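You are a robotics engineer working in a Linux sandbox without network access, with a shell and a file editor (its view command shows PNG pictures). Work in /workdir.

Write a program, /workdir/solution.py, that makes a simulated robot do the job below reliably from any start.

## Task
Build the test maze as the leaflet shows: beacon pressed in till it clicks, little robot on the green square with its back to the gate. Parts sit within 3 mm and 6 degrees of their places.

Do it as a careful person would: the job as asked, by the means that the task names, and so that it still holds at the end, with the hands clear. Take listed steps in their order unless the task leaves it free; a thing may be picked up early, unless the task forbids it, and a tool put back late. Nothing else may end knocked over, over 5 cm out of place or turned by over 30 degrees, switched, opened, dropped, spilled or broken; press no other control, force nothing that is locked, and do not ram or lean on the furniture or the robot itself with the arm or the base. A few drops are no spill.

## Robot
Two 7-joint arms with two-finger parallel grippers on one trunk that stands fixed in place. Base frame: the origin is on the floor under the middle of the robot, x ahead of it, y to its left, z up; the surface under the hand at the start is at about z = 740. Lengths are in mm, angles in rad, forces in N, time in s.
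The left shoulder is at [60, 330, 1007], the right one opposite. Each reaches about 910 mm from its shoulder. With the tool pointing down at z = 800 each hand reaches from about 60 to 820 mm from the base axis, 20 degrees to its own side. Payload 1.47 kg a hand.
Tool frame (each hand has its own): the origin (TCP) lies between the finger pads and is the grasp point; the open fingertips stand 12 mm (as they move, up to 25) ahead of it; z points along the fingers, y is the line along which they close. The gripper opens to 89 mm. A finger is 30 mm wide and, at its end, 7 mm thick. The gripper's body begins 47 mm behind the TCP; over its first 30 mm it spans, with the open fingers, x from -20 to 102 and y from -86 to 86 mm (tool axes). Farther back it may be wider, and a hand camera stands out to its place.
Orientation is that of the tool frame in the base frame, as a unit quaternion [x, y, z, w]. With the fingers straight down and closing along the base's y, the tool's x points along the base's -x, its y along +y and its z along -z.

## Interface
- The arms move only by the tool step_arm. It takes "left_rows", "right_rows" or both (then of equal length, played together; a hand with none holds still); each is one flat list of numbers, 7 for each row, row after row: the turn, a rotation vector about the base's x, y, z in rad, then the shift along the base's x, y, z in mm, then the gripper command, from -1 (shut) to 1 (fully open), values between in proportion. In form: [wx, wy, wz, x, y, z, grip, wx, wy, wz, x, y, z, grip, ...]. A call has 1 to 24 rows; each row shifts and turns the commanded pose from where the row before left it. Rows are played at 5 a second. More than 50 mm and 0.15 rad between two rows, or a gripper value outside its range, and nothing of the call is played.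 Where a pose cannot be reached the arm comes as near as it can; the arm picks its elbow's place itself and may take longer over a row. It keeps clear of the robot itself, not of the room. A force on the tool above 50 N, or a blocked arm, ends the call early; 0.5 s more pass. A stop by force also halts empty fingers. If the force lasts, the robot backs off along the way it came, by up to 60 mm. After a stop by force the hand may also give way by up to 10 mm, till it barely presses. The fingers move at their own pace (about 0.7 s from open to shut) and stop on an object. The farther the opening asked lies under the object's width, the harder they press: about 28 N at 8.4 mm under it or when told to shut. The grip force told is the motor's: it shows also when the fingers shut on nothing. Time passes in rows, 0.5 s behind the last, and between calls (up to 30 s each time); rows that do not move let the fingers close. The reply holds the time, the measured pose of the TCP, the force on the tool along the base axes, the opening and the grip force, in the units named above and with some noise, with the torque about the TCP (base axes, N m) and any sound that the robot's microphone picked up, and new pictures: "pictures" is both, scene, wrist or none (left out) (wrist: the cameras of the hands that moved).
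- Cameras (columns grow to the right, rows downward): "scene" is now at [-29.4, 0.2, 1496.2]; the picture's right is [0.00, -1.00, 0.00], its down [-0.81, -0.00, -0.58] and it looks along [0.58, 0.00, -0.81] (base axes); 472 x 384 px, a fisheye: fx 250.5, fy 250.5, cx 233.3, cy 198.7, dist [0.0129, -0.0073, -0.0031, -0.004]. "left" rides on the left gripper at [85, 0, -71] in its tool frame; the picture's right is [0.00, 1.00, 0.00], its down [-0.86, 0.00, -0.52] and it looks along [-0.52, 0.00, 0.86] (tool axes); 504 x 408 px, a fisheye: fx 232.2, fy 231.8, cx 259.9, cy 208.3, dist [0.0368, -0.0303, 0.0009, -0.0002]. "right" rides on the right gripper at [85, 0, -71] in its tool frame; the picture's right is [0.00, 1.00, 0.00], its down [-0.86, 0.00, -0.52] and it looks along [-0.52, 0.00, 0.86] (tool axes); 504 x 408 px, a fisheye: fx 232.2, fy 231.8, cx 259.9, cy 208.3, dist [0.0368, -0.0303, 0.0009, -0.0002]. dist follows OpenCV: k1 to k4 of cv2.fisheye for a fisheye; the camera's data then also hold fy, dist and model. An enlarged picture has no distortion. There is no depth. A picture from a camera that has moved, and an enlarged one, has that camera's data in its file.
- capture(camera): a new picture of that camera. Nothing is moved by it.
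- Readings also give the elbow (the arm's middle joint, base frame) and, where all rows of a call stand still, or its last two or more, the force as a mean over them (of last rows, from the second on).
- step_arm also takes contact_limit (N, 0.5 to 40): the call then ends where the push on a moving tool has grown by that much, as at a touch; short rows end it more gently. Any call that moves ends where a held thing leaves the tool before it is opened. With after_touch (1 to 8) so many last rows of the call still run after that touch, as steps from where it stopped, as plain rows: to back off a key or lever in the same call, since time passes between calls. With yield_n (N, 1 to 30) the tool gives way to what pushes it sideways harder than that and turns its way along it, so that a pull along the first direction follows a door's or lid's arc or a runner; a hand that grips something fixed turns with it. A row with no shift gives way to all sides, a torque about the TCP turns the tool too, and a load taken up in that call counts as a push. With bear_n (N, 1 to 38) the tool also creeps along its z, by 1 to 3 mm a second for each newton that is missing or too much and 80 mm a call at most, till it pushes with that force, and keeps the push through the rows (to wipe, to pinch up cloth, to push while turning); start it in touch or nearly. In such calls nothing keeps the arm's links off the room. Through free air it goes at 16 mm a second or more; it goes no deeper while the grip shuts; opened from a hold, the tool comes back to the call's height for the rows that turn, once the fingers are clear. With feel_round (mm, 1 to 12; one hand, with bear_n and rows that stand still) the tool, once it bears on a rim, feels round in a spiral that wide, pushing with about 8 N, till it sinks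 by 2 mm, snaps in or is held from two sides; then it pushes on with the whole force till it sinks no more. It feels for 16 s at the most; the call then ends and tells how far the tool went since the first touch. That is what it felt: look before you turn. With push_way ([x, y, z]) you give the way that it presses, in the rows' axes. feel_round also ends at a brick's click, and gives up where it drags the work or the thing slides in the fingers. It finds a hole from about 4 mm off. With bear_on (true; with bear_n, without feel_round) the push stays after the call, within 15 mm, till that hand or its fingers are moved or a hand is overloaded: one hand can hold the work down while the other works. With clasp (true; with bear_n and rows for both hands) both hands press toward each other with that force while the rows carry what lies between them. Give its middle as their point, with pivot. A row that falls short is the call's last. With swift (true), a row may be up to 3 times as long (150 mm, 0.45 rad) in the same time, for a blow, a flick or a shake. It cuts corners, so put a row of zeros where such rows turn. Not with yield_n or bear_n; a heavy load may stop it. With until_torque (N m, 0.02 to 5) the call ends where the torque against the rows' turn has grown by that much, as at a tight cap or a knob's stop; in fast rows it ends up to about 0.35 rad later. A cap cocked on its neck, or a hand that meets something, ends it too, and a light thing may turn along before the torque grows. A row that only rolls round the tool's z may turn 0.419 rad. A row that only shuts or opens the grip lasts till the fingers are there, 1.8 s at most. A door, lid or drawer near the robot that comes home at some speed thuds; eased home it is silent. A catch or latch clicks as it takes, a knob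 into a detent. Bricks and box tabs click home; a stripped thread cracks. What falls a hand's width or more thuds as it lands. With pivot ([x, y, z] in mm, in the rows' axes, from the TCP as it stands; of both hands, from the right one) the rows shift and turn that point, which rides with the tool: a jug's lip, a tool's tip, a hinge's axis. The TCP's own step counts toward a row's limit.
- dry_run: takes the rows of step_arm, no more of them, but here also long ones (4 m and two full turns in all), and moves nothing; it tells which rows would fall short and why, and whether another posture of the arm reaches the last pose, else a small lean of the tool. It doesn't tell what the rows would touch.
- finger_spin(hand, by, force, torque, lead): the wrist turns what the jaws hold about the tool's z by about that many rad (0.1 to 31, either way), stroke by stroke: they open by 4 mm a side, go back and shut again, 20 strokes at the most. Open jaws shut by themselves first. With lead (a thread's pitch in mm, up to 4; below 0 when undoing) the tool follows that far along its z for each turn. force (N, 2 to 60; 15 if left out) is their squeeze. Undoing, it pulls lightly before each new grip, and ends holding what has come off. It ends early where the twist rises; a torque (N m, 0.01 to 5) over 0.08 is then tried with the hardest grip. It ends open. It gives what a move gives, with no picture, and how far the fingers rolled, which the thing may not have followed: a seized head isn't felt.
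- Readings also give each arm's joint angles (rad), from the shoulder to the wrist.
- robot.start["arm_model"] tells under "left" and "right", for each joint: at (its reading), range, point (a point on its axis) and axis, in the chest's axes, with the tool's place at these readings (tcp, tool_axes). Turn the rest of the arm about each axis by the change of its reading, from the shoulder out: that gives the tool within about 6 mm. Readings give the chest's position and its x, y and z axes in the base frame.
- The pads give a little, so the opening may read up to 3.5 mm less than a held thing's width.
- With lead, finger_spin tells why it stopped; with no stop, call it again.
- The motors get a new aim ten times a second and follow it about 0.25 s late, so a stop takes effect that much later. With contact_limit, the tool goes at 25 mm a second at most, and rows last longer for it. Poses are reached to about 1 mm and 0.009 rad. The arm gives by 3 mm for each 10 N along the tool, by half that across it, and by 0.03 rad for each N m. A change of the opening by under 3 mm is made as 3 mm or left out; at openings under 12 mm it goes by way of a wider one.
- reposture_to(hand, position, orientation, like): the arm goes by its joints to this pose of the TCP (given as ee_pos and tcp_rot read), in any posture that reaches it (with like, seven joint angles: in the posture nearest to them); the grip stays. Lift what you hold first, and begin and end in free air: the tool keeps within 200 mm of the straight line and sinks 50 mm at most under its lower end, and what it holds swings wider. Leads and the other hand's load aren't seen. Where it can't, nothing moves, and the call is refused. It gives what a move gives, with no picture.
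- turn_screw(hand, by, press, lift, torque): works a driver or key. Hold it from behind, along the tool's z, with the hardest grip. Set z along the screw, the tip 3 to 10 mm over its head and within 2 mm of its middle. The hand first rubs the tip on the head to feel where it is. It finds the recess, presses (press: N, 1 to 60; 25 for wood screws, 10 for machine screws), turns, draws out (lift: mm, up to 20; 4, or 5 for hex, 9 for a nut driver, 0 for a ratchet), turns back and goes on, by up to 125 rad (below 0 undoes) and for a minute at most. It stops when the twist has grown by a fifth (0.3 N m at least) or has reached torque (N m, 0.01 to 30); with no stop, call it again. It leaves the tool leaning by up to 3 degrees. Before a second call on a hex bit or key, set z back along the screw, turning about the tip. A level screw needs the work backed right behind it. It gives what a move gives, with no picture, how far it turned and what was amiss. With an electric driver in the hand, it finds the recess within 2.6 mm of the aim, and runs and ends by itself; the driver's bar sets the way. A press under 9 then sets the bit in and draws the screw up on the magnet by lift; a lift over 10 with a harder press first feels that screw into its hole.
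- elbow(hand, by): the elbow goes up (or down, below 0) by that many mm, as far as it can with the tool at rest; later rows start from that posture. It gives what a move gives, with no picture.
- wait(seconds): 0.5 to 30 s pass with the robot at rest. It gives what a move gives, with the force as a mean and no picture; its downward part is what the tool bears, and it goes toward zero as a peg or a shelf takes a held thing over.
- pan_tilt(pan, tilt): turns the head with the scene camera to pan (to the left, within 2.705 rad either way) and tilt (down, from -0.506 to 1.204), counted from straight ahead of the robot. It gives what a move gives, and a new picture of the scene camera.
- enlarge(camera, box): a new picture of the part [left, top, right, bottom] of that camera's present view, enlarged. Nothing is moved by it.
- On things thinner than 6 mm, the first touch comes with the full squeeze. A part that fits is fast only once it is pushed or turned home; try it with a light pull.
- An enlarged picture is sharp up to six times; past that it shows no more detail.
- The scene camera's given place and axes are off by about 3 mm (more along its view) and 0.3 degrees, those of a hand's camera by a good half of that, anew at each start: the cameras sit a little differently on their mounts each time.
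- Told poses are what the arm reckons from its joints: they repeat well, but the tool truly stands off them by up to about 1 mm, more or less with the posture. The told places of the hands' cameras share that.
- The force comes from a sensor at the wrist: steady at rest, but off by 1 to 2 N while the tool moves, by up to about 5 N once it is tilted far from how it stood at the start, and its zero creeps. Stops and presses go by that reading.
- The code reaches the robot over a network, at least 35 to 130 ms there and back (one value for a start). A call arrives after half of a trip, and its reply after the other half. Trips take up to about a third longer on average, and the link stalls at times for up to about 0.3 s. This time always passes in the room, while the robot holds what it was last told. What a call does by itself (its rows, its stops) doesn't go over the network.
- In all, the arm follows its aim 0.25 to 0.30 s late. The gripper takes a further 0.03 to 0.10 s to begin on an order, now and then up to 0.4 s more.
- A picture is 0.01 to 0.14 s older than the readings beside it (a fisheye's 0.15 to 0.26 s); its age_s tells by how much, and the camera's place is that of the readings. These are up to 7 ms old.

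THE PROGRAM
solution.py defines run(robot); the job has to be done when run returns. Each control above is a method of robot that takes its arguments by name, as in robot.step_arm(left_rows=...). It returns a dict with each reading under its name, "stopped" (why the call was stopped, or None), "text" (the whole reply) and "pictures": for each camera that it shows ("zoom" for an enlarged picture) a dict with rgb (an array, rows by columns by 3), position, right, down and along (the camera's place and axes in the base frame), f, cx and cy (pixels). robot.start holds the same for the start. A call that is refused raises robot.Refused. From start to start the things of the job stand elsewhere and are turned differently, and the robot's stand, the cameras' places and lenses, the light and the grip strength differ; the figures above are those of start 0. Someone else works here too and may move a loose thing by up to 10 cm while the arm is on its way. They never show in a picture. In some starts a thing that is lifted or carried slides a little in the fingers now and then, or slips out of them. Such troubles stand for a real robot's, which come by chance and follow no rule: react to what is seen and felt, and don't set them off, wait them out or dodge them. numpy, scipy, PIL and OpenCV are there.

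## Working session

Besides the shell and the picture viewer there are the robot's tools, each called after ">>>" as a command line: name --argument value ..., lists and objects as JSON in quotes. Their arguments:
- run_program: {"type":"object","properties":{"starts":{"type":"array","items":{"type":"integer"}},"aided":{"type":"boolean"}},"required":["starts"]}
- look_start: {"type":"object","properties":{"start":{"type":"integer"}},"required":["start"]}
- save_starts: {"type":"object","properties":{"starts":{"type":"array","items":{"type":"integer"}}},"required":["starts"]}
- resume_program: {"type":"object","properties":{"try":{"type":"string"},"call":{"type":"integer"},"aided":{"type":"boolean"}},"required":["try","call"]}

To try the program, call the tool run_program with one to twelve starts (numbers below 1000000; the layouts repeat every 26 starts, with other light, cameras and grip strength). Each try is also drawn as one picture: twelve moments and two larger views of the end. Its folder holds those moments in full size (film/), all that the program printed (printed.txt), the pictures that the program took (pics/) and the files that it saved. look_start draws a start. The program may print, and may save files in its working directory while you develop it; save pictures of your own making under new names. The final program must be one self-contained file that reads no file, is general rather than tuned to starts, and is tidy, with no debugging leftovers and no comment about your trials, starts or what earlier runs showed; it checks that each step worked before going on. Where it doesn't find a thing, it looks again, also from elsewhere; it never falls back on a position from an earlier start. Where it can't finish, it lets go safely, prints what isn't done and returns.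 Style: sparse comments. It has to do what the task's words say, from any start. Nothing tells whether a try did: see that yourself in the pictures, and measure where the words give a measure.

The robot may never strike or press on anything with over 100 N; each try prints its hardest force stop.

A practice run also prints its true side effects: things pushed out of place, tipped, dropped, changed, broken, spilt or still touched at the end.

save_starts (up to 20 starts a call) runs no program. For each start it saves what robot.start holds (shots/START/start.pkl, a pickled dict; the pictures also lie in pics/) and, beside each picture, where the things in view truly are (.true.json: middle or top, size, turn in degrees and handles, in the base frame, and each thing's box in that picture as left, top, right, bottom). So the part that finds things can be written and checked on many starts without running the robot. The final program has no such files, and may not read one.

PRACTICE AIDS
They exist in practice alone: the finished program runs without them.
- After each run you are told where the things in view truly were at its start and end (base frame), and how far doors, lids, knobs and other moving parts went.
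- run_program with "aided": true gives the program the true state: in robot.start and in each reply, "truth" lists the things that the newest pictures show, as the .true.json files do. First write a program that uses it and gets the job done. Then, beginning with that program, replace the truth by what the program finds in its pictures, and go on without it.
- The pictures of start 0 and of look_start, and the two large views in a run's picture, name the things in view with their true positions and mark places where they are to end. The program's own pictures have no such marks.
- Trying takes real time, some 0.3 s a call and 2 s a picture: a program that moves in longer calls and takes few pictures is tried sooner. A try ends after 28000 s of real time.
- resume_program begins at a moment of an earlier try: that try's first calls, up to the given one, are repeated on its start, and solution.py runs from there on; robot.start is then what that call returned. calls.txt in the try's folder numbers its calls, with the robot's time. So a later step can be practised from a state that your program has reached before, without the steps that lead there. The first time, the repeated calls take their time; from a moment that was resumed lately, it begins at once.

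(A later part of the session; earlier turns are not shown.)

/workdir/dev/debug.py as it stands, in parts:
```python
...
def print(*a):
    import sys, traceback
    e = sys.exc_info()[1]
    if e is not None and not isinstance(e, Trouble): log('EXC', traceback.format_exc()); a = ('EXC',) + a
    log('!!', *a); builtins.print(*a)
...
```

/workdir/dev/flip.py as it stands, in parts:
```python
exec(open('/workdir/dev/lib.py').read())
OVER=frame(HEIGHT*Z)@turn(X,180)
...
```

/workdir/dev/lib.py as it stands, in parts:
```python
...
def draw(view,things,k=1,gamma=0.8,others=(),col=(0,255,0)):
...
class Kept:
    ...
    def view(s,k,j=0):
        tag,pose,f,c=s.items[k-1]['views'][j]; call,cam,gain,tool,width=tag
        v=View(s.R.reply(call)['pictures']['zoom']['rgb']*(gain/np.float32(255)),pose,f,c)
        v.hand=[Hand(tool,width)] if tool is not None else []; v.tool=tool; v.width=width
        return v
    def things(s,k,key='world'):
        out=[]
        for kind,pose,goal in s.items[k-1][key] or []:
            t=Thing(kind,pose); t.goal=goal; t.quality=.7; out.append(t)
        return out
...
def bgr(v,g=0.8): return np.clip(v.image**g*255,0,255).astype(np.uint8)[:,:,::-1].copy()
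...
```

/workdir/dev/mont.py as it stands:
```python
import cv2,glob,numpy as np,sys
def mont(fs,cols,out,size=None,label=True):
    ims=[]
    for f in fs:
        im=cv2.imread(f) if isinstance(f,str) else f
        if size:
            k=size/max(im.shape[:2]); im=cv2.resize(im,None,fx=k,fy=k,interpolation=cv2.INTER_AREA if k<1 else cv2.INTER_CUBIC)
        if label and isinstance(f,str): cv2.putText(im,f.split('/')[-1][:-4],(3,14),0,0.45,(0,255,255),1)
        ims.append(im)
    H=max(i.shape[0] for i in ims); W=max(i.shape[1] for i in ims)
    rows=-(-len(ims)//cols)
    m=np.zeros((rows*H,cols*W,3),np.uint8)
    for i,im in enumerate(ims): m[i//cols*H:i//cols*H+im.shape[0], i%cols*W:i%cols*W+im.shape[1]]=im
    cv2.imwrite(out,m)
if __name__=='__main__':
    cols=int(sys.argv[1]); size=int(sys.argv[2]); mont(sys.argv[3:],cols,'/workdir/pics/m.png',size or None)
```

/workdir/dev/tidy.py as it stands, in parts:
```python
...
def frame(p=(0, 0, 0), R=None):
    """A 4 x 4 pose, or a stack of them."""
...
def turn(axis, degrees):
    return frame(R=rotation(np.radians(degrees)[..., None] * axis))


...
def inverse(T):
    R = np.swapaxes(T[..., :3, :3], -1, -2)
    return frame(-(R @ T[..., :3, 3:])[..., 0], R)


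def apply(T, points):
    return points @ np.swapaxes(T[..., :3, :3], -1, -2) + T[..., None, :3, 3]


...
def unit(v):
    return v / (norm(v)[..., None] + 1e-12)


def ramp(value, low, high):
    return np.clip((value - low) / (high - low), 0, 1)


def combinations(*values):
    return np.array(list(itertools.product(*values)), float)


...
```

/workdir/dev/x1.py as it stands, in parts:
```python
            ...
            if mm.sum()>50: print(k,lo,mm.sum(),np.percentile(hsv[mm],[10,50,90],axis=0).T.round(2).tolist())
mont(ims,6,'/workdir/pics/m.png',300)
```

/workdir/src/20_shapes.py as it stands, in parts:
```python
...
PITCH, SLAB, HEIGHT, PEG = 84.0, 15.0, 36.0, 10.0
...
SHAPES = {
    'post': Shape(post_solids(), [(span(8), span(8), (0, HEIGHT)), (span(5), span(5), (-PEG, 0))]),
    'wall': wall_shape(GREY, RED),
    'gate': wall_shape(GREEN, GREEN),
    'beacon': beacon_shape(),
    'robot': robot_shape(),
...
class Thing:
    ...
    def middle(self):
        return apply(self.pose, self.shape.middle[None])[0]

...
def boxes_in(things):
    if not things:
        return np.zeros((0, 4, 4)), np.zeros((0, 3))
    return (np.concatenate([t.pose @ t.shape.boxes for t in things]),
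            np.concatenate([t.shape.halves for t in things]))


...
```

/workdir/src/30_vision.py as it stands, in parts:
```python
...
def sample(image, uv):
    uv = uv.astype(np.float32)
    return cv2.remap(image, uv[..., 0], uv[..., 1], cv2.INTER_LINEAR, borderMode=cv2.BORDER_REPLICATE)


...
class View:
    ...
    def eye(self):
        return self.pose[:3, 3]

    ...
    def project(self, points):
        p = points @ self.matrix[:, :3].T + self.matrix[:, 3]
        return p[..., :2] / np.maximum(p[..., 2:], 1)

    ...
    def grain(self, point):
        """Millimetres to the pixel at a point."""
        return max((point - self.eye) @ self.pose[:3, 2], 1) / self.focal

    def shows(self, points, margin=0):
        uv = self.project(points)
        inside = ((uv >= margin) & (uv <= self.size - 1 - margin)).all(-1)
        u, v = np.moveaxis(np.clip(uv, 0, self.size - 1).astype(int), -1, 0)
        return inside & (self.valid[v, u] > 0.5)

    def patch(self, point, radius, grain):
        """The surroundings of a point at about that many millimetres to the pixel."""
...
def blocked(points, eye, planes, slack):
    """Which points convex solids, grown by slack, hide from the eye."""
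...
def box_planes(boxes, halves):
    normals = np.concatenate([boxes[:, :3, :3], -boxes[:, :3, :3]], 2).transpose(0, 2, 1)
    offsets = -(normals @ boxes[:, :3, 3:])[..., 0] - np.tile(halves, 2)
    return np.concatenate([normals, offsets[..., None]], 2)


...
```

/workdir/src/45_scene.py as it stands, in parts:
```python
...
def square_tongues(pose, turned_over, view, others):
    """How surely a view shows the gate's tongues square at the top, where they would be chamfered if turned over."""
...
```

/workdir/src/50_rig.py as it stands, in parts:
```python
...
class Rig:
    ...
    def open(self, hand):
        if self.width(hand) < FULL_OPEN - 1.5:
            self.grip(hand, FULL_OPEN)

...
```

```bash
cd /workdir && export OMP_NUM_THREADS=1 && python3 dev/flip.py 038_start141 038_start131 2>&1 | head -60; ls runs | tail -30; cat src/30_vision.py | sed -n 1,375p
```

```text
start141 68 [ 506. -320.  744.] [-0.53  0.85  0.  ] grain 0.71 face 0.80 old -0.51 new -0.10 [0.08 0.11] rel -0.10
start141 88 [ 506. -320.  744.] [-0.53  0.85 -0.  ] grain 1.13 face 0.75 old  0.22 new -0.01 [0.08 0.  ] rel  0.04
start141 90 [ 506. -320.  744.] [-0.53  0.85 -0.  ] grain 0.41 face 0.68 old -0.21 new -0.10 [0.42 0.11] rel  0.16
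start141 98 [ 506. -320.  744.] [-0.53  0.85 -0.  ] grain 0.80 face 0.81 old -0.28 new  0.00 [0.03 0.03] rel  0.00
start141 155 [ 507. -320.  744.] [-0.52  0.86 -0.  ] grain 0.77 face 1.00 old  0.08 new -0.09 [0.25 0.25] rel -0.05
start141 157 [ 507. -319.  743.] [-0.53  0.85  0.  ] grain 0.32 face 1.00 old -0.05 new -0.05 [0.56 0.56] rel -0.02
start141 159 [ 506. -320.  744.] [-0.52  0.85  0.  ] grain 0.74 face 0.95 old -0.11 new -0.04 [0.25 0.25] rel -0.01
start141 161 [ 506. -320.  744.] [-0.53  0.85  0.  ] grain 0.95 face 0.89 old -0.51 new  0.01 [0.   0.03] rel  0.00
start141 163 [ 506. -320.  744.] [-0.53  0.85 -0.  ] grain 0.32 face 0.84 old -0.58 new -0.10 [0.03 0.25] rel -0.10
start141 169 [375. 150. 744.] [-0.47  0.88  0.  ] grain 0.56 face 0.90 old -0.58 new -0.14 [0.17 0.14] rel -0.10
start141 171 [375. 151. 744.] [-0.47  0.88  0.  ] grain 1.22 face 0.77 old  0.08 new  0.02 [0.   0.06] rel  0.03
start141 173 [375. 150. 744.] [-0.47  0.88  0.  ] grain 0.31 face 0.51 old  0.32 new  0.05 [0.22 0.5 ] rel -0.30
start141 175 [375. 150. 744.] [-0.47  0.88 -0.  ] grain 1.22 face 0.77 old -0.80 new -0.02 [0.06 0.  ] rel -0.03
start141 177 [375. 151. 744.] [-0.47  0.88 -0.  ] grain 1.22 face 0.77 old  0.12 new  0.02 [0.   0.06] rel  0.02
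start141 179 [375. 150. 744.] [-0.47  0.88  0.  ] grain 1.23 face 0.77 old -0.82 new -0.02 [0.06 0.  ] rel -0.03
start141 181 [375. 151. 744.] [-0.47  0.88 -0.  ] grain 1.22 face 0.77 old  0.14 new  0.02 [0.   0.06] rel  0.02
start131 96 [ 534. -371.  744.] [-0.09  1.    0.  ] grain 0.75 face 0.80 old -0.62 new -0.09 [0.03 0.14] rel -0.07
start131 139 [ 534. -371.  744.] [-0.09  1.    0.  ] grain 0.93 face 0.64 old -0.10 new -0.03 [0.08 0.  ] rel -0.04
start131 159 [ 535. -370.  743.] [-0.08  1.    0.  ] grain 0.80 face 0.99 old -0.54 new -0.29 [0.19 0.36] rel -0.26
start131 161 [ 535. -371.  744.] [-0.08  1.    0.  ] grain 0.38 face 0.97 old -0.32 new -0.48 [0.33 0.69] rel -0.42
start131 167 [ 401. -424.  756.] [0. 0. 1.] grain 0.62 face 0.67 old  0.86 new  0.18 [0.22 0.11] rel  0.16
start131 169 [ 401. -425.  756.] [0. 0. 1.] grain 0.72 face 0.01 old  0.16 new  0.07 [0.25 0.  ] rel  0.06
start131 171 [ 401. -425.  757.] [0. 0. 1.] grain 0.32 face 0.00 old  0.26 new  0.25 [0.42 0.  ] rel  0.21
031_start2704
031_start5233
031_start7811
031_start80
032_start2704
033_start2704
034_start2704
035_start2704
036_start2704
037_start104
037_start105
037_start106
037_start108
037_start109
037_start110
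037_start113
037_start114
037_start116
038_start130
038_start131
038_start132
038_start133
038_start134
038_start135
038_start136
038_start137
038_start138
038_start139
038_start140
038_start141
# ---------------------------------------------------------------- pictures

def blur(image, sigma):
    return cv2.GaussianBlur(image, (0, 0), sigma)


def grown(mask, pixels):
    return cv2.dilate(mask, cv2.getStructuringElement(cv2.MORPH_ELLIPSE, (2 * pixels + 1,) * 2))


def sample(image, uv):
    uv = uv.astype(np.float32)
    return cv2.remap(image, uv[..., 0], uv[..., 1], cv2.INTER_LINEAR, borderMode=cv2.BORDER_REPLICATE)


def colour_maps(image):
    """How well each pixel fits each colour, in a picture balanced so that the table is neutral."""
    hue, saturation, value = cv2.split(cv2.cvtColor(image + np.float32(0.01), cv2.COLOR_RGB2HSV))
    hue = np.where(hue > 300, hue - 360, hue)

    def band(a, b, c, d):
        return np.minimum(ramp(hue, a, b), ramp(hue, d, c))

    maps = [band(-20, 5, 70, 95) * ramp(saturation, 0.05, 0.14) * ramp(saturation, 0.52, 0.42),
            band(-30, -18, 13, 19) * ramp(saturation, 0.33, 0.48),
            band(72, 88, 150, 175) * ramp(saturation, 0.12, 0.22) * ramp(saturation * value, 0.02, 0.04),
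            band(36, 41, 58, 68) * ramp(saturation, 0.4, 0.58),
            band(11, 16, 28, 34) * ramp(saturation, 0.72, 0.84),
            band(185, 200, 240, 260) * ramp(saturation, 0.13, 0.25),
            band(18, 24, 40, 46) * ramp(saturation, 0.38, 0.48) * ramp(saturation, 0.92, 0.8)]
    lit = [ramp(value, 0.022, 0.035) if colour == BLUE else ramp(value, 0.05, 0.09) for colour in range(DARK)]
    return np.dstack([m * share for m, share in zip(maps, lit)] + [ramp(value, 0.3, 0.2)]).astype(np.float32)


class View:
    """A pinhole picture. `known` marks, colour by colour, what things already found account for."""

    def __init__(self, image, pose, focal, centre, valid=None, known=None):
        self.image, self.pose, self.focal, self.centre = image, pose, focal, np.array(centre, float)
        self.size = np.array(image.shape[1::-1])
        self.valid = np.ones(image.shape[:2], np.float32) if valid is None else valid
        self.known = np.zeros(image.shape[:2] + (PLAIN + 1,), np.uint8) if known is None else known
        self.hand, self.floor = [], None

    @property
    def eye(self):
        return self.pose[:3, 3]

    @property
    def matrix(self):
        K = np.array([[self.focal, 0, self.centre[0]], [0, self.focal, self.centre[1]], [0, 0, 1]])
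        return K @ inverse(self.pose)[:3]

    def project(self, points):
        p = points @ self.matrix[:, :3].T + self.matrix[:, 3]
        return p[..., :2] / np.maximum(p[..., 2:], 1)

    def rays(self, uv):
        xy = (np.asarray(uv, float) - self.centre) / self.focal
        return np.concatenate([xy, np.ones_like(xy[..., :1])], -1) @ self.pose[:3, :3].T

    def on_level(self, uv, z):
        rays = self.rays(uv)
        return self.eye + rays * (z - self.eye[2]) / np.minimum(rays[..., 2:], -0.05)

    def grain(self, point):
        """Millimetres to the pixel at a point."""
        return max((point - self.eye) @ self.pose[:3, 2], 1) / self.focal

    def shows(self, points, margin=0):
        uv = self.project(points)
        inside = ((uv >= margin) & (uv <= self.size - 1 - margin)).all(-1)
        u, v = np.moveaxis(np.clip(uv, 0, self.size - 1).astype(int), -1, 0)
        return inside & (self.valid[v, u] > 0.5)

    def patch(self, point, radius, grain):
        """The surroundings of a point at about that many millimetres to the pixel."""
        own = self.grain(point)
        stretch = norm(point - self.eye) / (own * self.focal)
        middle, reach = self.project(point), 1.15 * radius * stretch / own + 3
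        low = np.clip(middle - reach, 0, self.size).astype(int)
        high = np.clip(middle + reach, 0, self.size).astype(int)
        scale = min(1.0, own / grain)
        if ((high - low) * scale).min() < 6:
            return None

        def cut(image):
            image = np.ascontiguousarray(image[low[1]:high[1], low[0]:high[0]])
            layers = [cv2.resize(c, None, fx=scale, fy=scale, interpolation=cv2.INTER_AREA) for c in cv2.split(image)]
            return cv2.merge(layers)

        patch = View(cut(self.image), self.pose, self.focal * scale, (self.centre - low + 0.5) * scale - 0.5,
                     cut(self.valid), cut(self.known))
        patch.hand, patch.floor = self.hand, self.floor
        return patch

    def ahead(self, corners):
        """The part of a polygon that lies in front of the camera."""
        depths = (corners - self.eye) @ self.pose[:3, 2] - 15
        if depths.min() > 0:
            return corners
        kept = []
        for a, b, s, t in zip(corners, np.roll(corners, -1, 0), depths, np.roll(depths, -1)):
            kept += [a] * int(s > 0) + ([a + (b - a) * s / (s - t)] if s * t < 0 else [])
        return np.array(kept)

    def mark(self, things, margin=1.5):
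        """Notes which colours these things put where."""
        for thing in things:
            layers = {}
            for solid in thing.shape.solids:
                for corners, normal, colour in solid.faces:
                    corners = self.ahead(apply(thing.pose, corners))
                    if len(corners) and (self.eye - corners[0]) @ thing.pose[:3, :3] @ normal > 0:
                        colour = PLAIN if thing.kind == 'leaflet' else colour
                        layers.setdefault(colour, []).append(np.clip(self.project(corners), -3e4, 3e4))
            pixels = int(np.clip(round(margin / self.grain(thing.middle)), 1, 12))
            for colour, outlines in layers.items():
                points = np.vstack(outlines)
                low = np.clip(points.min(0) - pixels - 1, 0, self.size).astype(int)
                high = np.clip(points.max(0) + pixels + 2, 0, self.size).astype(int)
                if (high > low).all():
                    layer = np.zeros((high - low)[::-1], np.uint8)
                    for corners in outlines:
                        cv2.fillConvexPoly(layer, np.round((corners - low) * 8).astype(np.int32), 255, shift=3)
                    self.known[low[1]:high[1], low[0]:high[0], colour] |= grown(layer, pixels)
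        known = self.known[::4, ::4]
        ground = (known[..., DARK] > 0) & (known.sum(2) == 255) & (self.valid[::4, ::4] > 0.5)
        if ground.sum() > 50:
            self.floor = np.percentile(self.image[::4, ::4][ground].mean(1), 80)

    def evidence(self):
        """Per colour: +1 where it shows unexplained, 0 where a known thing may hide it, else -1.

        Two more layers hold the strength and the doubled direction of unexplained edges."""
        image = blur(self.image, 0.7)
        colours, known = colour_maps(image), self.known.astype(np.float32) / 255
        unsure = 0.0
        if self.floor:
            unsure = known[..., DARK] * colours[..., GREY] * ramp(image.mean(2) / self.floor, 1.7, 1.3)
            colours[..., GREY] -= unsure
        explained = np.maximum((colours * known[..., :PLAIN])[..., :WOOD].max(2), known[..., PLAIN])
        explained = np.maximum(explained, known[..., GREY] * (1 - colours[..., RED:WOOD].max(2)))
        fresh = colours[..., :DARK] * (1 - known[..., :DARK]) * (1 - known[..., PLAIN:])
        faces = fresh - (1 - colours[..., :DARK]) * (1 - explained[..., None])
        faces[..., GREY] = np.minimum(faces[..., GREY] + 0.7 * unsure, fresh[..., GREY])
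        root = np.sqrt(image)
        gx, gy = cv2.Sobel(root, -1, 1, 0) / 8, cv2.Sobel(root, -1, 0, 1) / 8
        xx, yy, xy = (gx * gx).mean(2), (gy * gy).mean(2), (gx * gy).mean(2)
        # A part can lie on a square of its own colour, so edges there always count.
        squares = known[..., GREEN:ORANGE].max(2) * (1 - known[..., PLAIN])
        gain = np.maximum(1 - explained, squares) / (np.maximum(xx + yy, 0.5 * grown(xx + yy, 1)) + 0.012 ** 2)
        edges = np.dstack([(xx - yy) * gain, 2 * xy * gain])
        return np.dstack([faces, edges]) * self.valid[..., None]


def mosaic(tiles, level, xs, ys, grain):
    """Pictures from one place, joined into one that looks straight down."""
    eye = tiles[0].eye
    pose = frame(eye, np.array([-Y, -X, -Z]).T)
    size = int((ys[1] - ys[0]) / grain), int((xs[1] - xs[0]) / grain)
    whole = View(np.zeros(size[::-1] + (3,), np.float32), pose, (eye[2] - level) / grain,
                 ((ys[1] - eye[1]) / grain, (xs[1] - eye[0]) / grain))
    total = np.zeros(size[::-1], np.float32)
    for tile in tiles:
        warp = whole.matrix[:, :3] @ np.linalg.inv(tile.matrix[:, :3])
        u, v = (np.minimum(np.arange(n), np.arange(n)[::-1]).astype(np.float32) for n in tile.size)
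        weight = cv2.warpPerspective(np.outer(v, u) * (tile.focal / 1000) ** 3, warp, size).astype(np.float32)
        whole.image += cv2.warpPerspective(tile.image, warp, size) * weight[..., None]
        total += weight
    whole.image /= total[..., None] + 1e-9
    whole.valid = cv2.erode((total > 0).astype(np.float32), np.ones((9, 9)))
    whole.hand = tiles[0].hand
    return whole


# ---------------------------------------------------------------- fitting shapes to pictures

def blocked(points, eye, planes, slack):
    """Which points convex solids, grown by slack, hide from the eye."""
    if not len(planes) or not len(points):
        return np.zeros(len(points), bool)
    normals = planes[..., :3].reshape(-1, 3).T.astype(np.float32)
    start = (points.astype(np.float32) @ normals).reshape(len(points), *planes.shape[:2]) + planes[..., 3] - slack
    end = planes[..., :3] @ eye + planes[..., 3] - slack
    with np.errstate(divide='ignore', invalid='ignore'):
        t = start / (start - end)
    enter = np.where(start > 0, np.where(end < 0, t, 2), 0).max(2)
    leave = np.where((start <= 0) & (end > 0), t, 1).min(2)
    return (enter < leave).any(1)


def box_planes(boxes, halves):
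    normals = np.concatenate([boxes[:, :3, :3], -boxes[:, :3, :3]], 2).transpose(0, 2, 1)
    offsets = -(normals @ boxes[:, :3, 3:])[..., 0] - np.tile(halves, 2)
    return np.concatenate([normals, offsets[..., None]], 2)


def in_sight(shape, pose, points, view, others):
    """Which of a shape's points are seen, past itself, the hand and other things."""
    world = apply(pose, points)
    seen = view.shows(world, 3)
    boxes, halves = boxes_in(list(others) + view.hand)
    middle = apply(pose, shape.middle[None])[0]
    line = view.eye - middle
    along = np.clip((boxes[:, :3, 3] - middle) @ line / (line @ line), 0, 1)
    near = norm(middle + along[:, None] * line - boxes[:, :3, 3]) < shape.radius + norm(halves)
    towards = world[seen] + 2.0 * unit(view.eye - world[seen])
    seen[seen] = ~blocked(towards, view.eye, box_planes(boxes[near], halves[near]), 0.3)
    seen[seen] = ~blocked(points[seen], apply(inverse(pose), view.eye[None])[0], shape.planes, -0.02)
    return seen


def outline(edges, eyes):
    """Which edge samples show as lines from each eye: creases and silhouettes."""
    left, right = (eyes @ edges[:, k:k + 3].T > (edges[:, :3] * edges[:, k:k + 3]).sum(1) for k in (6, 9))
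    sharp = (edges[:, 6:9] * edges[:, 9:12]).sum(1) < 0.75
    return (left ^ right) | (left & right & sharp)


def thinned(rows, weights, count):
    """About `count` of the rows, drawn evenly by weight, and the weight each stands for."""
    if len(rows) <= count:
        return rows, weights
    marks = (np.arange(count) + 0.5) / count * weights.sum()
    order = np.argsort((np.arange(len(rows)) * 0.618034) % 1)
    return rows[order[np.searchsorted(np.cumsum(weights[order]), marks)]], np.full(count, weights.sum() / count)


class Matcher:
    """Rates poses of a shape near a point against some views."""
    COLOUR_WEIGHT = np.array([0.6, 3, 1.5, 1.5, 2.5, 1.5, 1])
    EDGE_WEIGHT = 3.0

    def __init__(self, views, point, radius, grain):
        patches = [view.patch(point, radius, grain) for view in views]
        self.layers = [(p, np.pad(p.evidence(), ((1, 1), (1, 1), (0, 0)))) for p in patches if p is not None]
        self.samples, self.local = [], False

    def choose(self, shape, count, pose=None, others=(), tint=1.0):
        """Picks the samples to use; with a pose, those seen at that pose. Tint weighs colours against edges."""
        self.samples, self.local = [], pose is not None
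        for view, _ in self.layers:
            spots, edges = shape.spots, shape.edges
            if pose is not None:
                eye = apply(inverse(pose), view.eye[None])
                spots = spots[((eye - spots[:, :3]) * spots[:, 3:6]).sum(1) > 0]
                edges = edges[outline(edges, eye)[0]]
                spots = spots[in_sight(shape, pose, spots[:, :3], view, others)]
                edges = edges[in_sight(shape, pose, edges[:, :3], view, others)]
            spots, areas = thinned(spots, abs(spots[:, 6]) * self.COLOUR_WEIGHT[spots[:, 7].astype(int)], count)
            self.samples.append((spots, tint * areas * np.sign(spots[:, 6])) + thinned(edges, edges[:, 12], count))
        return self

    def rate(self, poses):
        """The score of each pose, and the most that it could have scored."""
        score, most = np.zeros(len(poses)), np.full(len(poses), 1e-9)
        for (view, maps), (spots, areas, edges, lengths) in zip(self.layers, self.samples):
            M = (view.matrix @ poses).astype(np.float32)
            eyes = apply(inverse(poses), view.eye[None])[:, 0]

            def locate(points):
                p = M[..., :3] @ points.T.astype(np.float32) + M[..., 3:]
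                u, v = p[:, 0] / p[:, 2], p[:, 1] / p[:, 2]
                column = np.clip(u + 1.5, 0, maps.shape[1] - 1).astype(np.intp)
                row = np.clip(v + 1.5, 0, maps.shape[0] - 1).astype(np.intp)
                return u, v, (row * maps.shape[1] + column) * maps.shape[2]

            facing = eyes @ spots[:, 3:6].T - (spots[:, :3] * spots[:, 3:6]).sum(1)
            weights = np.maximum(facing / norm(eyes)[:, None], 0) * areas
            score += (maps.take(locate(spots[:, :3])[2] + spots[:, 7].astype(np.intp)) * weights).sum(1)
            most += abs(weights).sum(1)
            u, v, index = locate(edges[:, :3])
            d = M[..., :3] @ edges[:, 3:6].T.astype(np.float32)
            du, dv = d[:, 0] - u * d[:, 2], d[:, 1] - v * d[:, 2]
            square = du * du + dv * dv + 1e-6
            response = maps.take(index + DARK) * (dv * dv - du * du) - maps.take(index + DARK + 1) * 2 * du * dv
            weights = outline(edges, eyes) * lengths * np.minimum(np.sqrt(square) / view.focal, 1) * self.EDGE_WEIGHT
            score += (response / square * weights).sum(1)
            most += weights.sum(1)
        return score, most

    def best(self, poses):
        return poses[self.ranking(poses)]

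    def ranking(self, poses):
        score, most = np.hstack([self.rate(poses[i:i + 2000]) for i in range(0, len(poses) + 1, 2000)])
        return np.argsort(-score / most if self.local else -score)

    def climb(self, shape, pose, spread, rounds=5, count=150, axes=np.eye(3)):
        """Cross-entropy search about a pose; spread is in mm and degrees along the given axes."""
        about = apply(pose, shape.middle[None])[0]
        mean, deviation = np.zeros(6), np.array(spread, float) * np.repeat([1, np.pi / 180], 3)
        basis = np.kron(np.eye(2), axes).T
        for _ in range(rounds):
            steps = mean + RNG.standard_normal((count, 6)) * deviation
            steps[0] = mean
            best = steps[self.ranking(nudged(pose, steps @ basis, about))[:count // 12]]
            mean, deviation = best.mean(0), 0.7 * best.std(0) + 0.25 * deviation
        return nudged(pose, mean @ basis, about)


def edge_offsets(view, points, tangents, reach):
    """How far from each point, across its edge, the picture has one; and how much to trust that."""
    uv = view.project(points)
    along = unit(view.project(points + 0.1 * tangents) - uv)
    across = along[:, ::-1] * (1, -1)
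    steps = np.arange(-reach - 1.5, reach + 1.6, 0.5)
    lines = uv[:, None] + steps[:, None] * across[:, None]
    profile = sum(sample(view.smooth, lines + k * along[:, None]) for k in (-1.5, 0, 1.5)) / 3
    slope = norm(profile[:, 2:] - profile[:, :-2]) / np.sqrt(3)
    before, peak, after = slope[:, :-2], slope[:, 1:-1], slope[:, 2:]
    offsets = steps[2:-2] + 0.25 * (before - after) / np.minimum(before - 2 * peak + after, -1e-9)
    strength = peak ** 2 / (peak ** 2 + 0.012 ** 2) * (peak >= before) * (peak > after)
    choice = (strength * np.exp(-0.5 * np.minimum((offsets / (0.6 * reach)) ** 2, 50))).argmax(1)
    rows = np.arange(len(uv))
    return uv, across, np.clip(offsets[rows, choice], -reach, reach), strength[rows, choice]


def refine(shape, pose, views, others, prior, spread, axes=np.eye(3), about=None, reach=1.5):
    """Fits a shape's edges to the views' edges, held to a prior pose. Gives the pose and the share that fits."""
    if about is None:
        about = apply(prior, shape.middle[None])[0]
    stiffness = np.kron(np.eye(2), axes).T / (np.array(spread) * np.repeat([1, np.pi / 180], 3))[:, None]
    sets = []
    for view in views:
        edges = shape.edges[outline(shape.edges, apply(inverse(pose), view.eye[None]))[0]]
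        edges = edges[in_sight(shape, pose, edges[:, :3], view, others)]
        if len(edges) >= 6:
            if not hasattr(view, 'smooth'):
                view.smooth = blur(view.image, 0.8)
            sets.append((view, edges))
    share = 0.0
    for search in (reach, reach, 0.7 * reach, 0.5 * reach, 0.4, 0.3, 0.3) if sets else ():
        rows, values, fits = [], [], []
        for view, edges in sets:
            points, tangents = apply(pose, edges[:, :3]), edges[:, 3:6] @ pose[:3, :3].T
            grain = view.grain(points.mean(0))
            pixels = max(search / grain, 1.5)
            uv, across, offset, strength = edge_offsets(view, points, tangents, round(2 * pixels) / 2)
            slope = np.stack([((view.project(points + 0.01 * e) - uv) * across).sum(1) * 100 for e in np.eye(3)], 1)
            weight = np.sqrt(strength / (1 + (2.5 * offset / pixels) ** 2)) / max(1.0, 0.25 / grain)
            rows.append(np.hstack([slope, np.cross(points - about, slope)]) * weight[:, None])
            values.append(offset * weight)
            fits.append((abs(offset) < max(0.8, 0.3 / grain)) * (strength > 0.4))
        change = pose @ inverse(prior)
        error = np.r_[apply(change, about[None])[0] - about, rotvec(change[:3, :3])]
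        A, b = np.vstack(rows + [stiffness]), np.concatenate(values + [-stiffness @ error])
        pose = nudged(pose, np.linalg.solve(A.T @ A, A.T @ b), about)
        share = np.concatenate(fits).mean()
    return pose, share


def sight_axes(sight, side):
    """Two axes across a line of sight, the second near `side`, and one along it."""
    across = unit(np.cross(side, sight))
    return np.array([across, np.cross(unit(sight), across), unit(sight)]).T


def fit_held(part, view, axes, others):
    """The pose of a held part, which may have slid between the pads, and the share of its edges that show."""
    shape, prior = part.shape, part.pose
    fits = [refine(shape, prior, [view], others, prior, (1, 1, 0.15, 0.3, 0.4, 0.3),
                   sight_axes(part.middle - view.eye, axes[:, 1]), reach=1.0)]
    matcher = Matcher([view], part.middle, shape.radius + 20, 0.7).choose(shape, 200, prior, others, tint=0)
    slides = RNG.standard_normal((6000, 6)) * (4, 0, 4, 0, 0.14, 0) * RNG.uniform(0.3, 1.5, (6000, 1))
    for pose in distinct(matcher.best(nudged(prior, slides @ np.kron(np.eye(2), axes).T, part.middle))[:300], 5, 3):
        pose = matcher.climb(shape, pose, (1, 0, 1, 0, 2, 0), 3, 100, axes)
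        pose, share = refine(shape, pose, [view], others, pose, (1.5, 0.5, 1.5, 0.5, 2, 0.5), axes, reach=1.0)
        pose = nearest_twin('beacon', pose, prior) if part.kind == 'beacon' else pose
        fits.append((pose, share - 0.08 - 0.004 * apart(pose, prior)))
    log('  fits', [(round(float(apart(p, prior)), 1), round(float(s), 2)) for p, s in fits])
    return max(fits, key=lambda fit: fit[1])
```

```bash
cd /workdir && export OMP_NUM_THREADS=1 && cat > dev/y5.py <<'EOF'
exec(open('/workdir/dev/lib.py').read())
OVER=frame(HEIGHT*Z)@turn(X,180)
ims=[]
for run,ks in (('038_start141',(90,155,157,163,169,173)),('038_start131',(159,161))):
  K=Kept(run)
  for k in ks:
    v=K.view(k); t=[t for t in K.things(k) if t.kind=='gate'][0]
    p=v.patch(t.middle,50,0.05)
    s=460/max(p.size)
    a=cv2.resize(bgr(p),None,fx=s,fy=s,interpolation=cv2.INTER_CUBIC)
    im=np.zeros((460,460,3),np.uint8); im[:a.shape[0],:a.shape[1]]=a[:460,:460]
    cv2.putText(im,f'{run[-3:]} {k}',(5,20),0,0.7,(0,0,255),2)
    ims.append(im)
cv2.imwrite('pics/m.png',np.vstack([np.hstack(ims[:4]),np.hstack(ims[4:])]))
EOF
python3 dev/y5.py
```

```text
(no output)
```

View /workdir/pics/m.png

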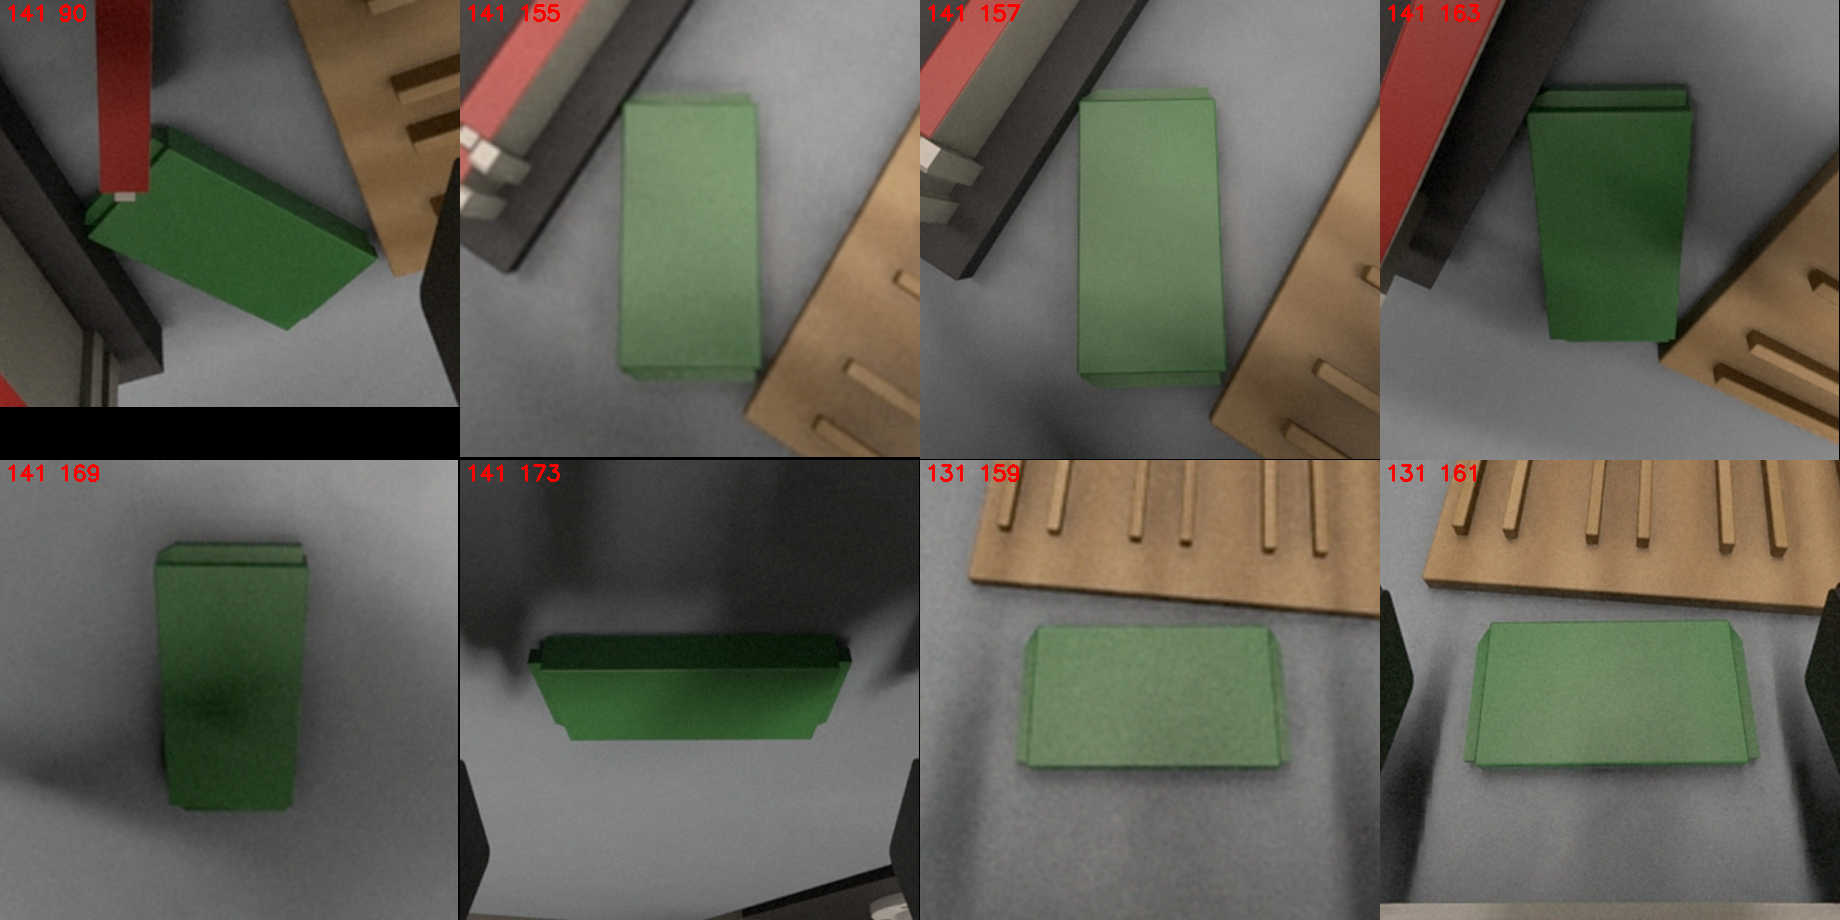

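```bash
cd /workdir && export OMP_NUM_THREADS=1 && cat > dev/y5.py <<'EOF'
exec(open('/workdir/dev/lib.py').read())
OVER=frame(HEIGHT*Z)@turn(X,180)
ims=[]
for run,ks in (('038_start141',(90,157,163)),):
  K=Kept(run)
  for k in ks:
    v=K.view(k); th=K.things(k); t=[t for t in th if t.kind=='gate'][0]
    p=v.patch(t.middle,45,0.05)
    s=2.2
    a=draw(p,[t],s,others=[o for o in th if o is not t])
    for pose,col in ((t.pose,(0,0,255)),(t.pose@OVER,(255,0,0))):
        tips = apply(pose, combinations((-36.5, -36, 36, 36.5), (-1.7, 0, 1.7), (32.8, 33.5, 34.2)))
        for u,w in (p.project(tips)+.5)*s-.5: cv2.circle(a,(int(u),int(w)),1,col,-1)
    im=np.zeros((800,640,3),np.uint8); a=a[:800,:640]; im[:a.shape[0],:a.shape[1]]=a
    cv2.putText(im,f'{run[-3:]} {k}',(5,20),0,0.7,(0,0,255),2)
    ims.append(im)
cv2.imwrite('pics/m.png',np.hstack(ims))
EOF
python3 dev/y5.py
```

```text
(no output)
```

View /workdir/pics/m.png

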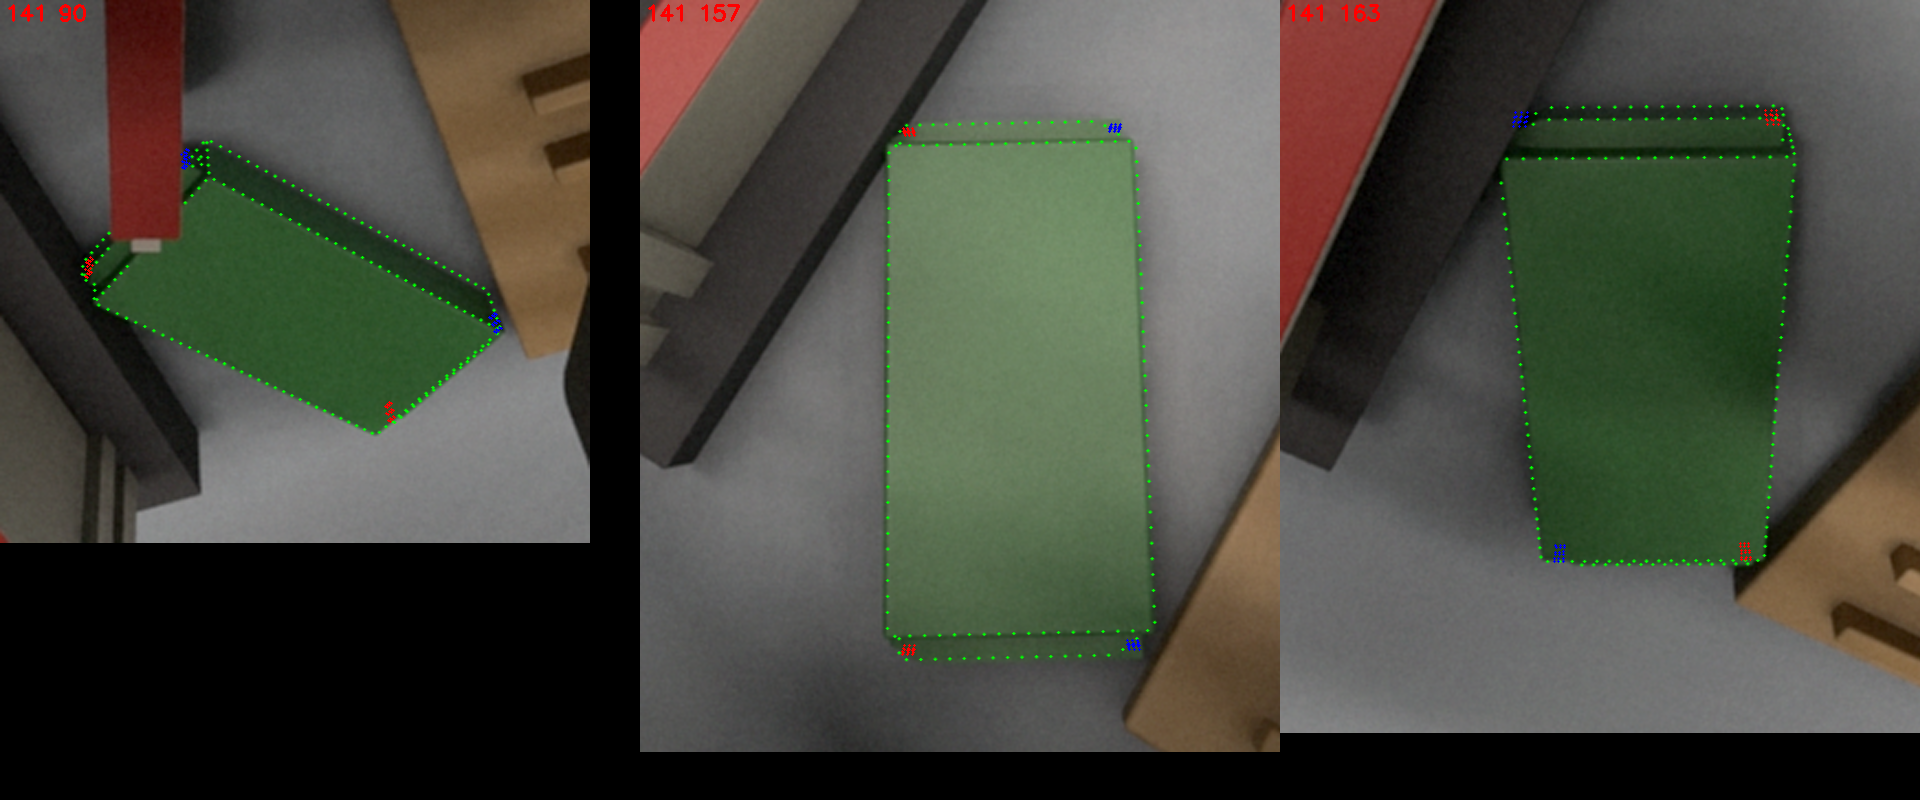

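```bash
cd /workdir && export OMP_NUM_THREADS=1 && cat > dev/flip2.py <<'EOF'
exec(open('/workdir/dev/lib.py').read())
OVER=frame(HEIGHT*Z)@turn(X,180)
def corner_match(pose, view, others):
    def greenness(uv):
        red, green, blue = cv2.split(sample(view.image, uv))
        return (green - (red + blue) / 2) / (green + 0.02)
    tongues = np.median(greenness(view.project(apply(pose, combinations((-35.3, 35.3), [0], range(10, 27, 4))))[None]))
    steps, total = np.arange(-16, 17) * 0.4, 0.0
    for corner in apply(pose, combinations((-35, 35), [0], (3, 33))):
        uv = view.project(corner) + np.dstack(np.meshgrid(steps, steps)) / view.grain(corner)
        rays = view.rays(uv).reshape(-1, 3) * view.grain(corner) * view.focal
        near, far = view.eye + 0.98 * rays, apply(inverse(pose), view.eye + 2 * rays)
        seen = view.shows(near, 2) & ~blocked(near, view.eye, box_planes(*boxes_in(others + view.hand)), 0.5)
        green = (ramp(greenness(uv) / max(tongues, 0.06), 0.25, 0.75) - 0.5) * seen.reshape(uv.shape[:2])
        gate = blocked(far, apply(inverse(pose), view.eye[None])[0], SHAPES['gate'].planes, 0).reshape(uv.shape[:2])
        total += cv2.matchTemplate(np.float32(green), np.float32(2 * gate[3:-3, 3:-3] - 1), cv2.TM_CCORR).max()
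    return total * 0.16
if __name__=='__main__':
  for run in sys.argv[1:]:
    K=Kept(run); n=0
    for k,it in enumerate(K.items,1):
        if it['name']!='inspect': continue
        th=K.things(k)
        for t in th:
            if t.kind=='gate' and t.goal is None:
                v=K.view(k)
                if not v.shows(t.middle[None],10)[0] or unit(v.eye-t.middle)[2]<.3: continue
                p=t.pose if t.pose[:3,2]@(0.3,0.31,1)>0 else t.pose@OVER
                ot=[o for o in th if o is not t]; v2=square_tongues(p,p@OVER,v,ot)-square_tongues(p@OVER,p,v,ot)
                n+=1; t0=time.time(); m=corner_match(p,v,ot)-corner_match(p@OVER,v,ot)
                if n<22: print(run[-8:],k,t.middle.round(),p[:3,2],'grain %.2f face %.2f'%(v.grain(t.middle),abs(unit(v.eye-t.middle)@p[:3,1])),'rel %5.2f match %6.2f  t %.2f'%(v2,m,time.time()-t0))
EOF
python3 dev/flip2.py 038_start141 038_start131
```

```text
start141 68 [ 506. -320.  744.] [-0.53  0.85  0.  ] grain 0.71 face 0.80 rel -0.10 match  -2.45  t 0.15
start141 78 [ 506. -320.  744.] [-0.53  0.85  0.  ] grain 1.36 face 0.56 rel  0.00 match   0.00  t 0.13
start141 80 [ 506. -320.  744.] [-0.53  0.85  0.  ] grain 0.50 face 0.49 rel  0.00 match   0.00  t 0.13
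start141 88 [ 506. -320.  744.] [-0.53  0.85 -0.  ] grain 1.13 face 0.75 rel  0.04 match   2.87  t 0.12
start141 90 [ 506. -320.  744.] [-0.53  0.85 -0.  ] grain 0.41 face 0.68 rel  0.16 match  -2.88  t 0.13
start141 98 [ 506. -320.  744.] [-0.53  0.85 -0.  ] grain 0.80 face 0.81 rel  0.00 match  -7.58  t 0.12
start141 108 [ 506. -320.  744.] [-0.53  0.85 -0.  ] grain 1.73 face 0.45 rel  0.00 match   5.63  t 0.13
start141 138 [ 506. -320.  744.] [-0.53  0.85 -0.  ] grain 1.37 face 0.45 rel  0.00 match  -9.25  t 0.13
start141 146 [ 506. -320.  744.] [-0.53  0.85 -0.  ] grain 1.11 face 0.53 rel  0.00 match  -1.85  t 0.14
start141 155 [ 507. -320.  744.] [-0.52  0.86 -0.  ] grain 0.77 face 1.00 rel -0.05 match  -3.63  t 0.15
start141 157 [ 507. -319.  743.] [-0.53  0.85  0.  ] grain 0.32 face 1.00 rel -0.02 match  -7.57  t 0.14
start141 159 [ 506. -320.  744.] [-0.52  0.85  0.  ] grain 0.74 face 0.95 rel -0.01 match  -3.36  t 0.14
start141 161 [ 506. -320.  744.] [-0.53  0.85  0.  ] grain 0.95 face 0.89 rel  0.00 match  -4.71  t 0.14
start141 163 [ 506. -320.  744.] [-0.53  0.85 -0.  ] grain 0.32 face 0.84 rel -0.10 match  -3.59  t 0.14
start141 169 [375. 150. 744.] [-0.47  0.88  0.  ] grain 0.56 face 0.90 rel -0.10 match  -5.95  t 0.15
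start141 171 [375. 151. 744.] [-0.47  0.88  0.  ] grain 1.22 face 0.77 rel  0.03 match  -5.68  t 0.14
start141 173 [375. 150. 744.] [-0.47  0.88  0.  ] grain 0.31 face 0.51 rel -0.30 match  -7.24  t 0.14
start141 175 [375. 150. 744.] [-0.47  0.88 -0.  ] grain 1.22 face 0.77 rel -0.03 match  -9.20  t 0.13
start141 177 [375. 151. 744.] [-0.47  0.88 -0.  ] grain 1.22 face 0.77 rel  0.02 match  -4.52  t 0.14
start141 179 [375. 150. 744.] [-0.47  0.88  0.  ] grain 1.23 face 0.77 rel -0.03 match  -9.80  t 0.13
start141 181 [375. 151. 744.] [-0.47  0.88 -0.  ] grain 1.22 face 0.77 rel  0.02 match  -3.95  t 0.13
start131 86 [ 534. -371.  744.] [-0.09  1.    0.  ] grain 1.41 face 0.49 rel  0.00 match   0.00  t 0.11
start131 96 [ 534. -371.  744.] [-0.09  1.    0.  ] grain 0.75 face 0.80 rel -0.07 match  -5.15  t 0.10
start131 139 [ 534. -371.  744.] [-0.09  1.    0.  ] grain 0.93 face 0.64 rel -0.04 match  -9.72  t 0.10
start131 159 [ 535. -370.  743.] [-0.08  1.    0.  ] grain 0.80 face 0.99 rel -0.26 match  -7.52  t 0.10
start131 161 [ 535. -371.  744.] [-0.08  1.    0.  ] grain 0.38 face 0.97 rel -0.42 match -12.34  t 0.10
start131 167 [ 401. -424.  756.] [0. 0. 1.] grain 0.62 face 0.67 rel  0.16 match  10.39  t 0.10
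start131 169 [ 401. -425.  756.] [0. 0. 1.] grain 0.72 face 0.01 rel  0.06 match   2.38  t 0.11
start131 171 [ 401. -425.  757.] [0. 0. 1.] grain 0.32 face 0.00 rel  0.21 match   7.16  t 0.11
```

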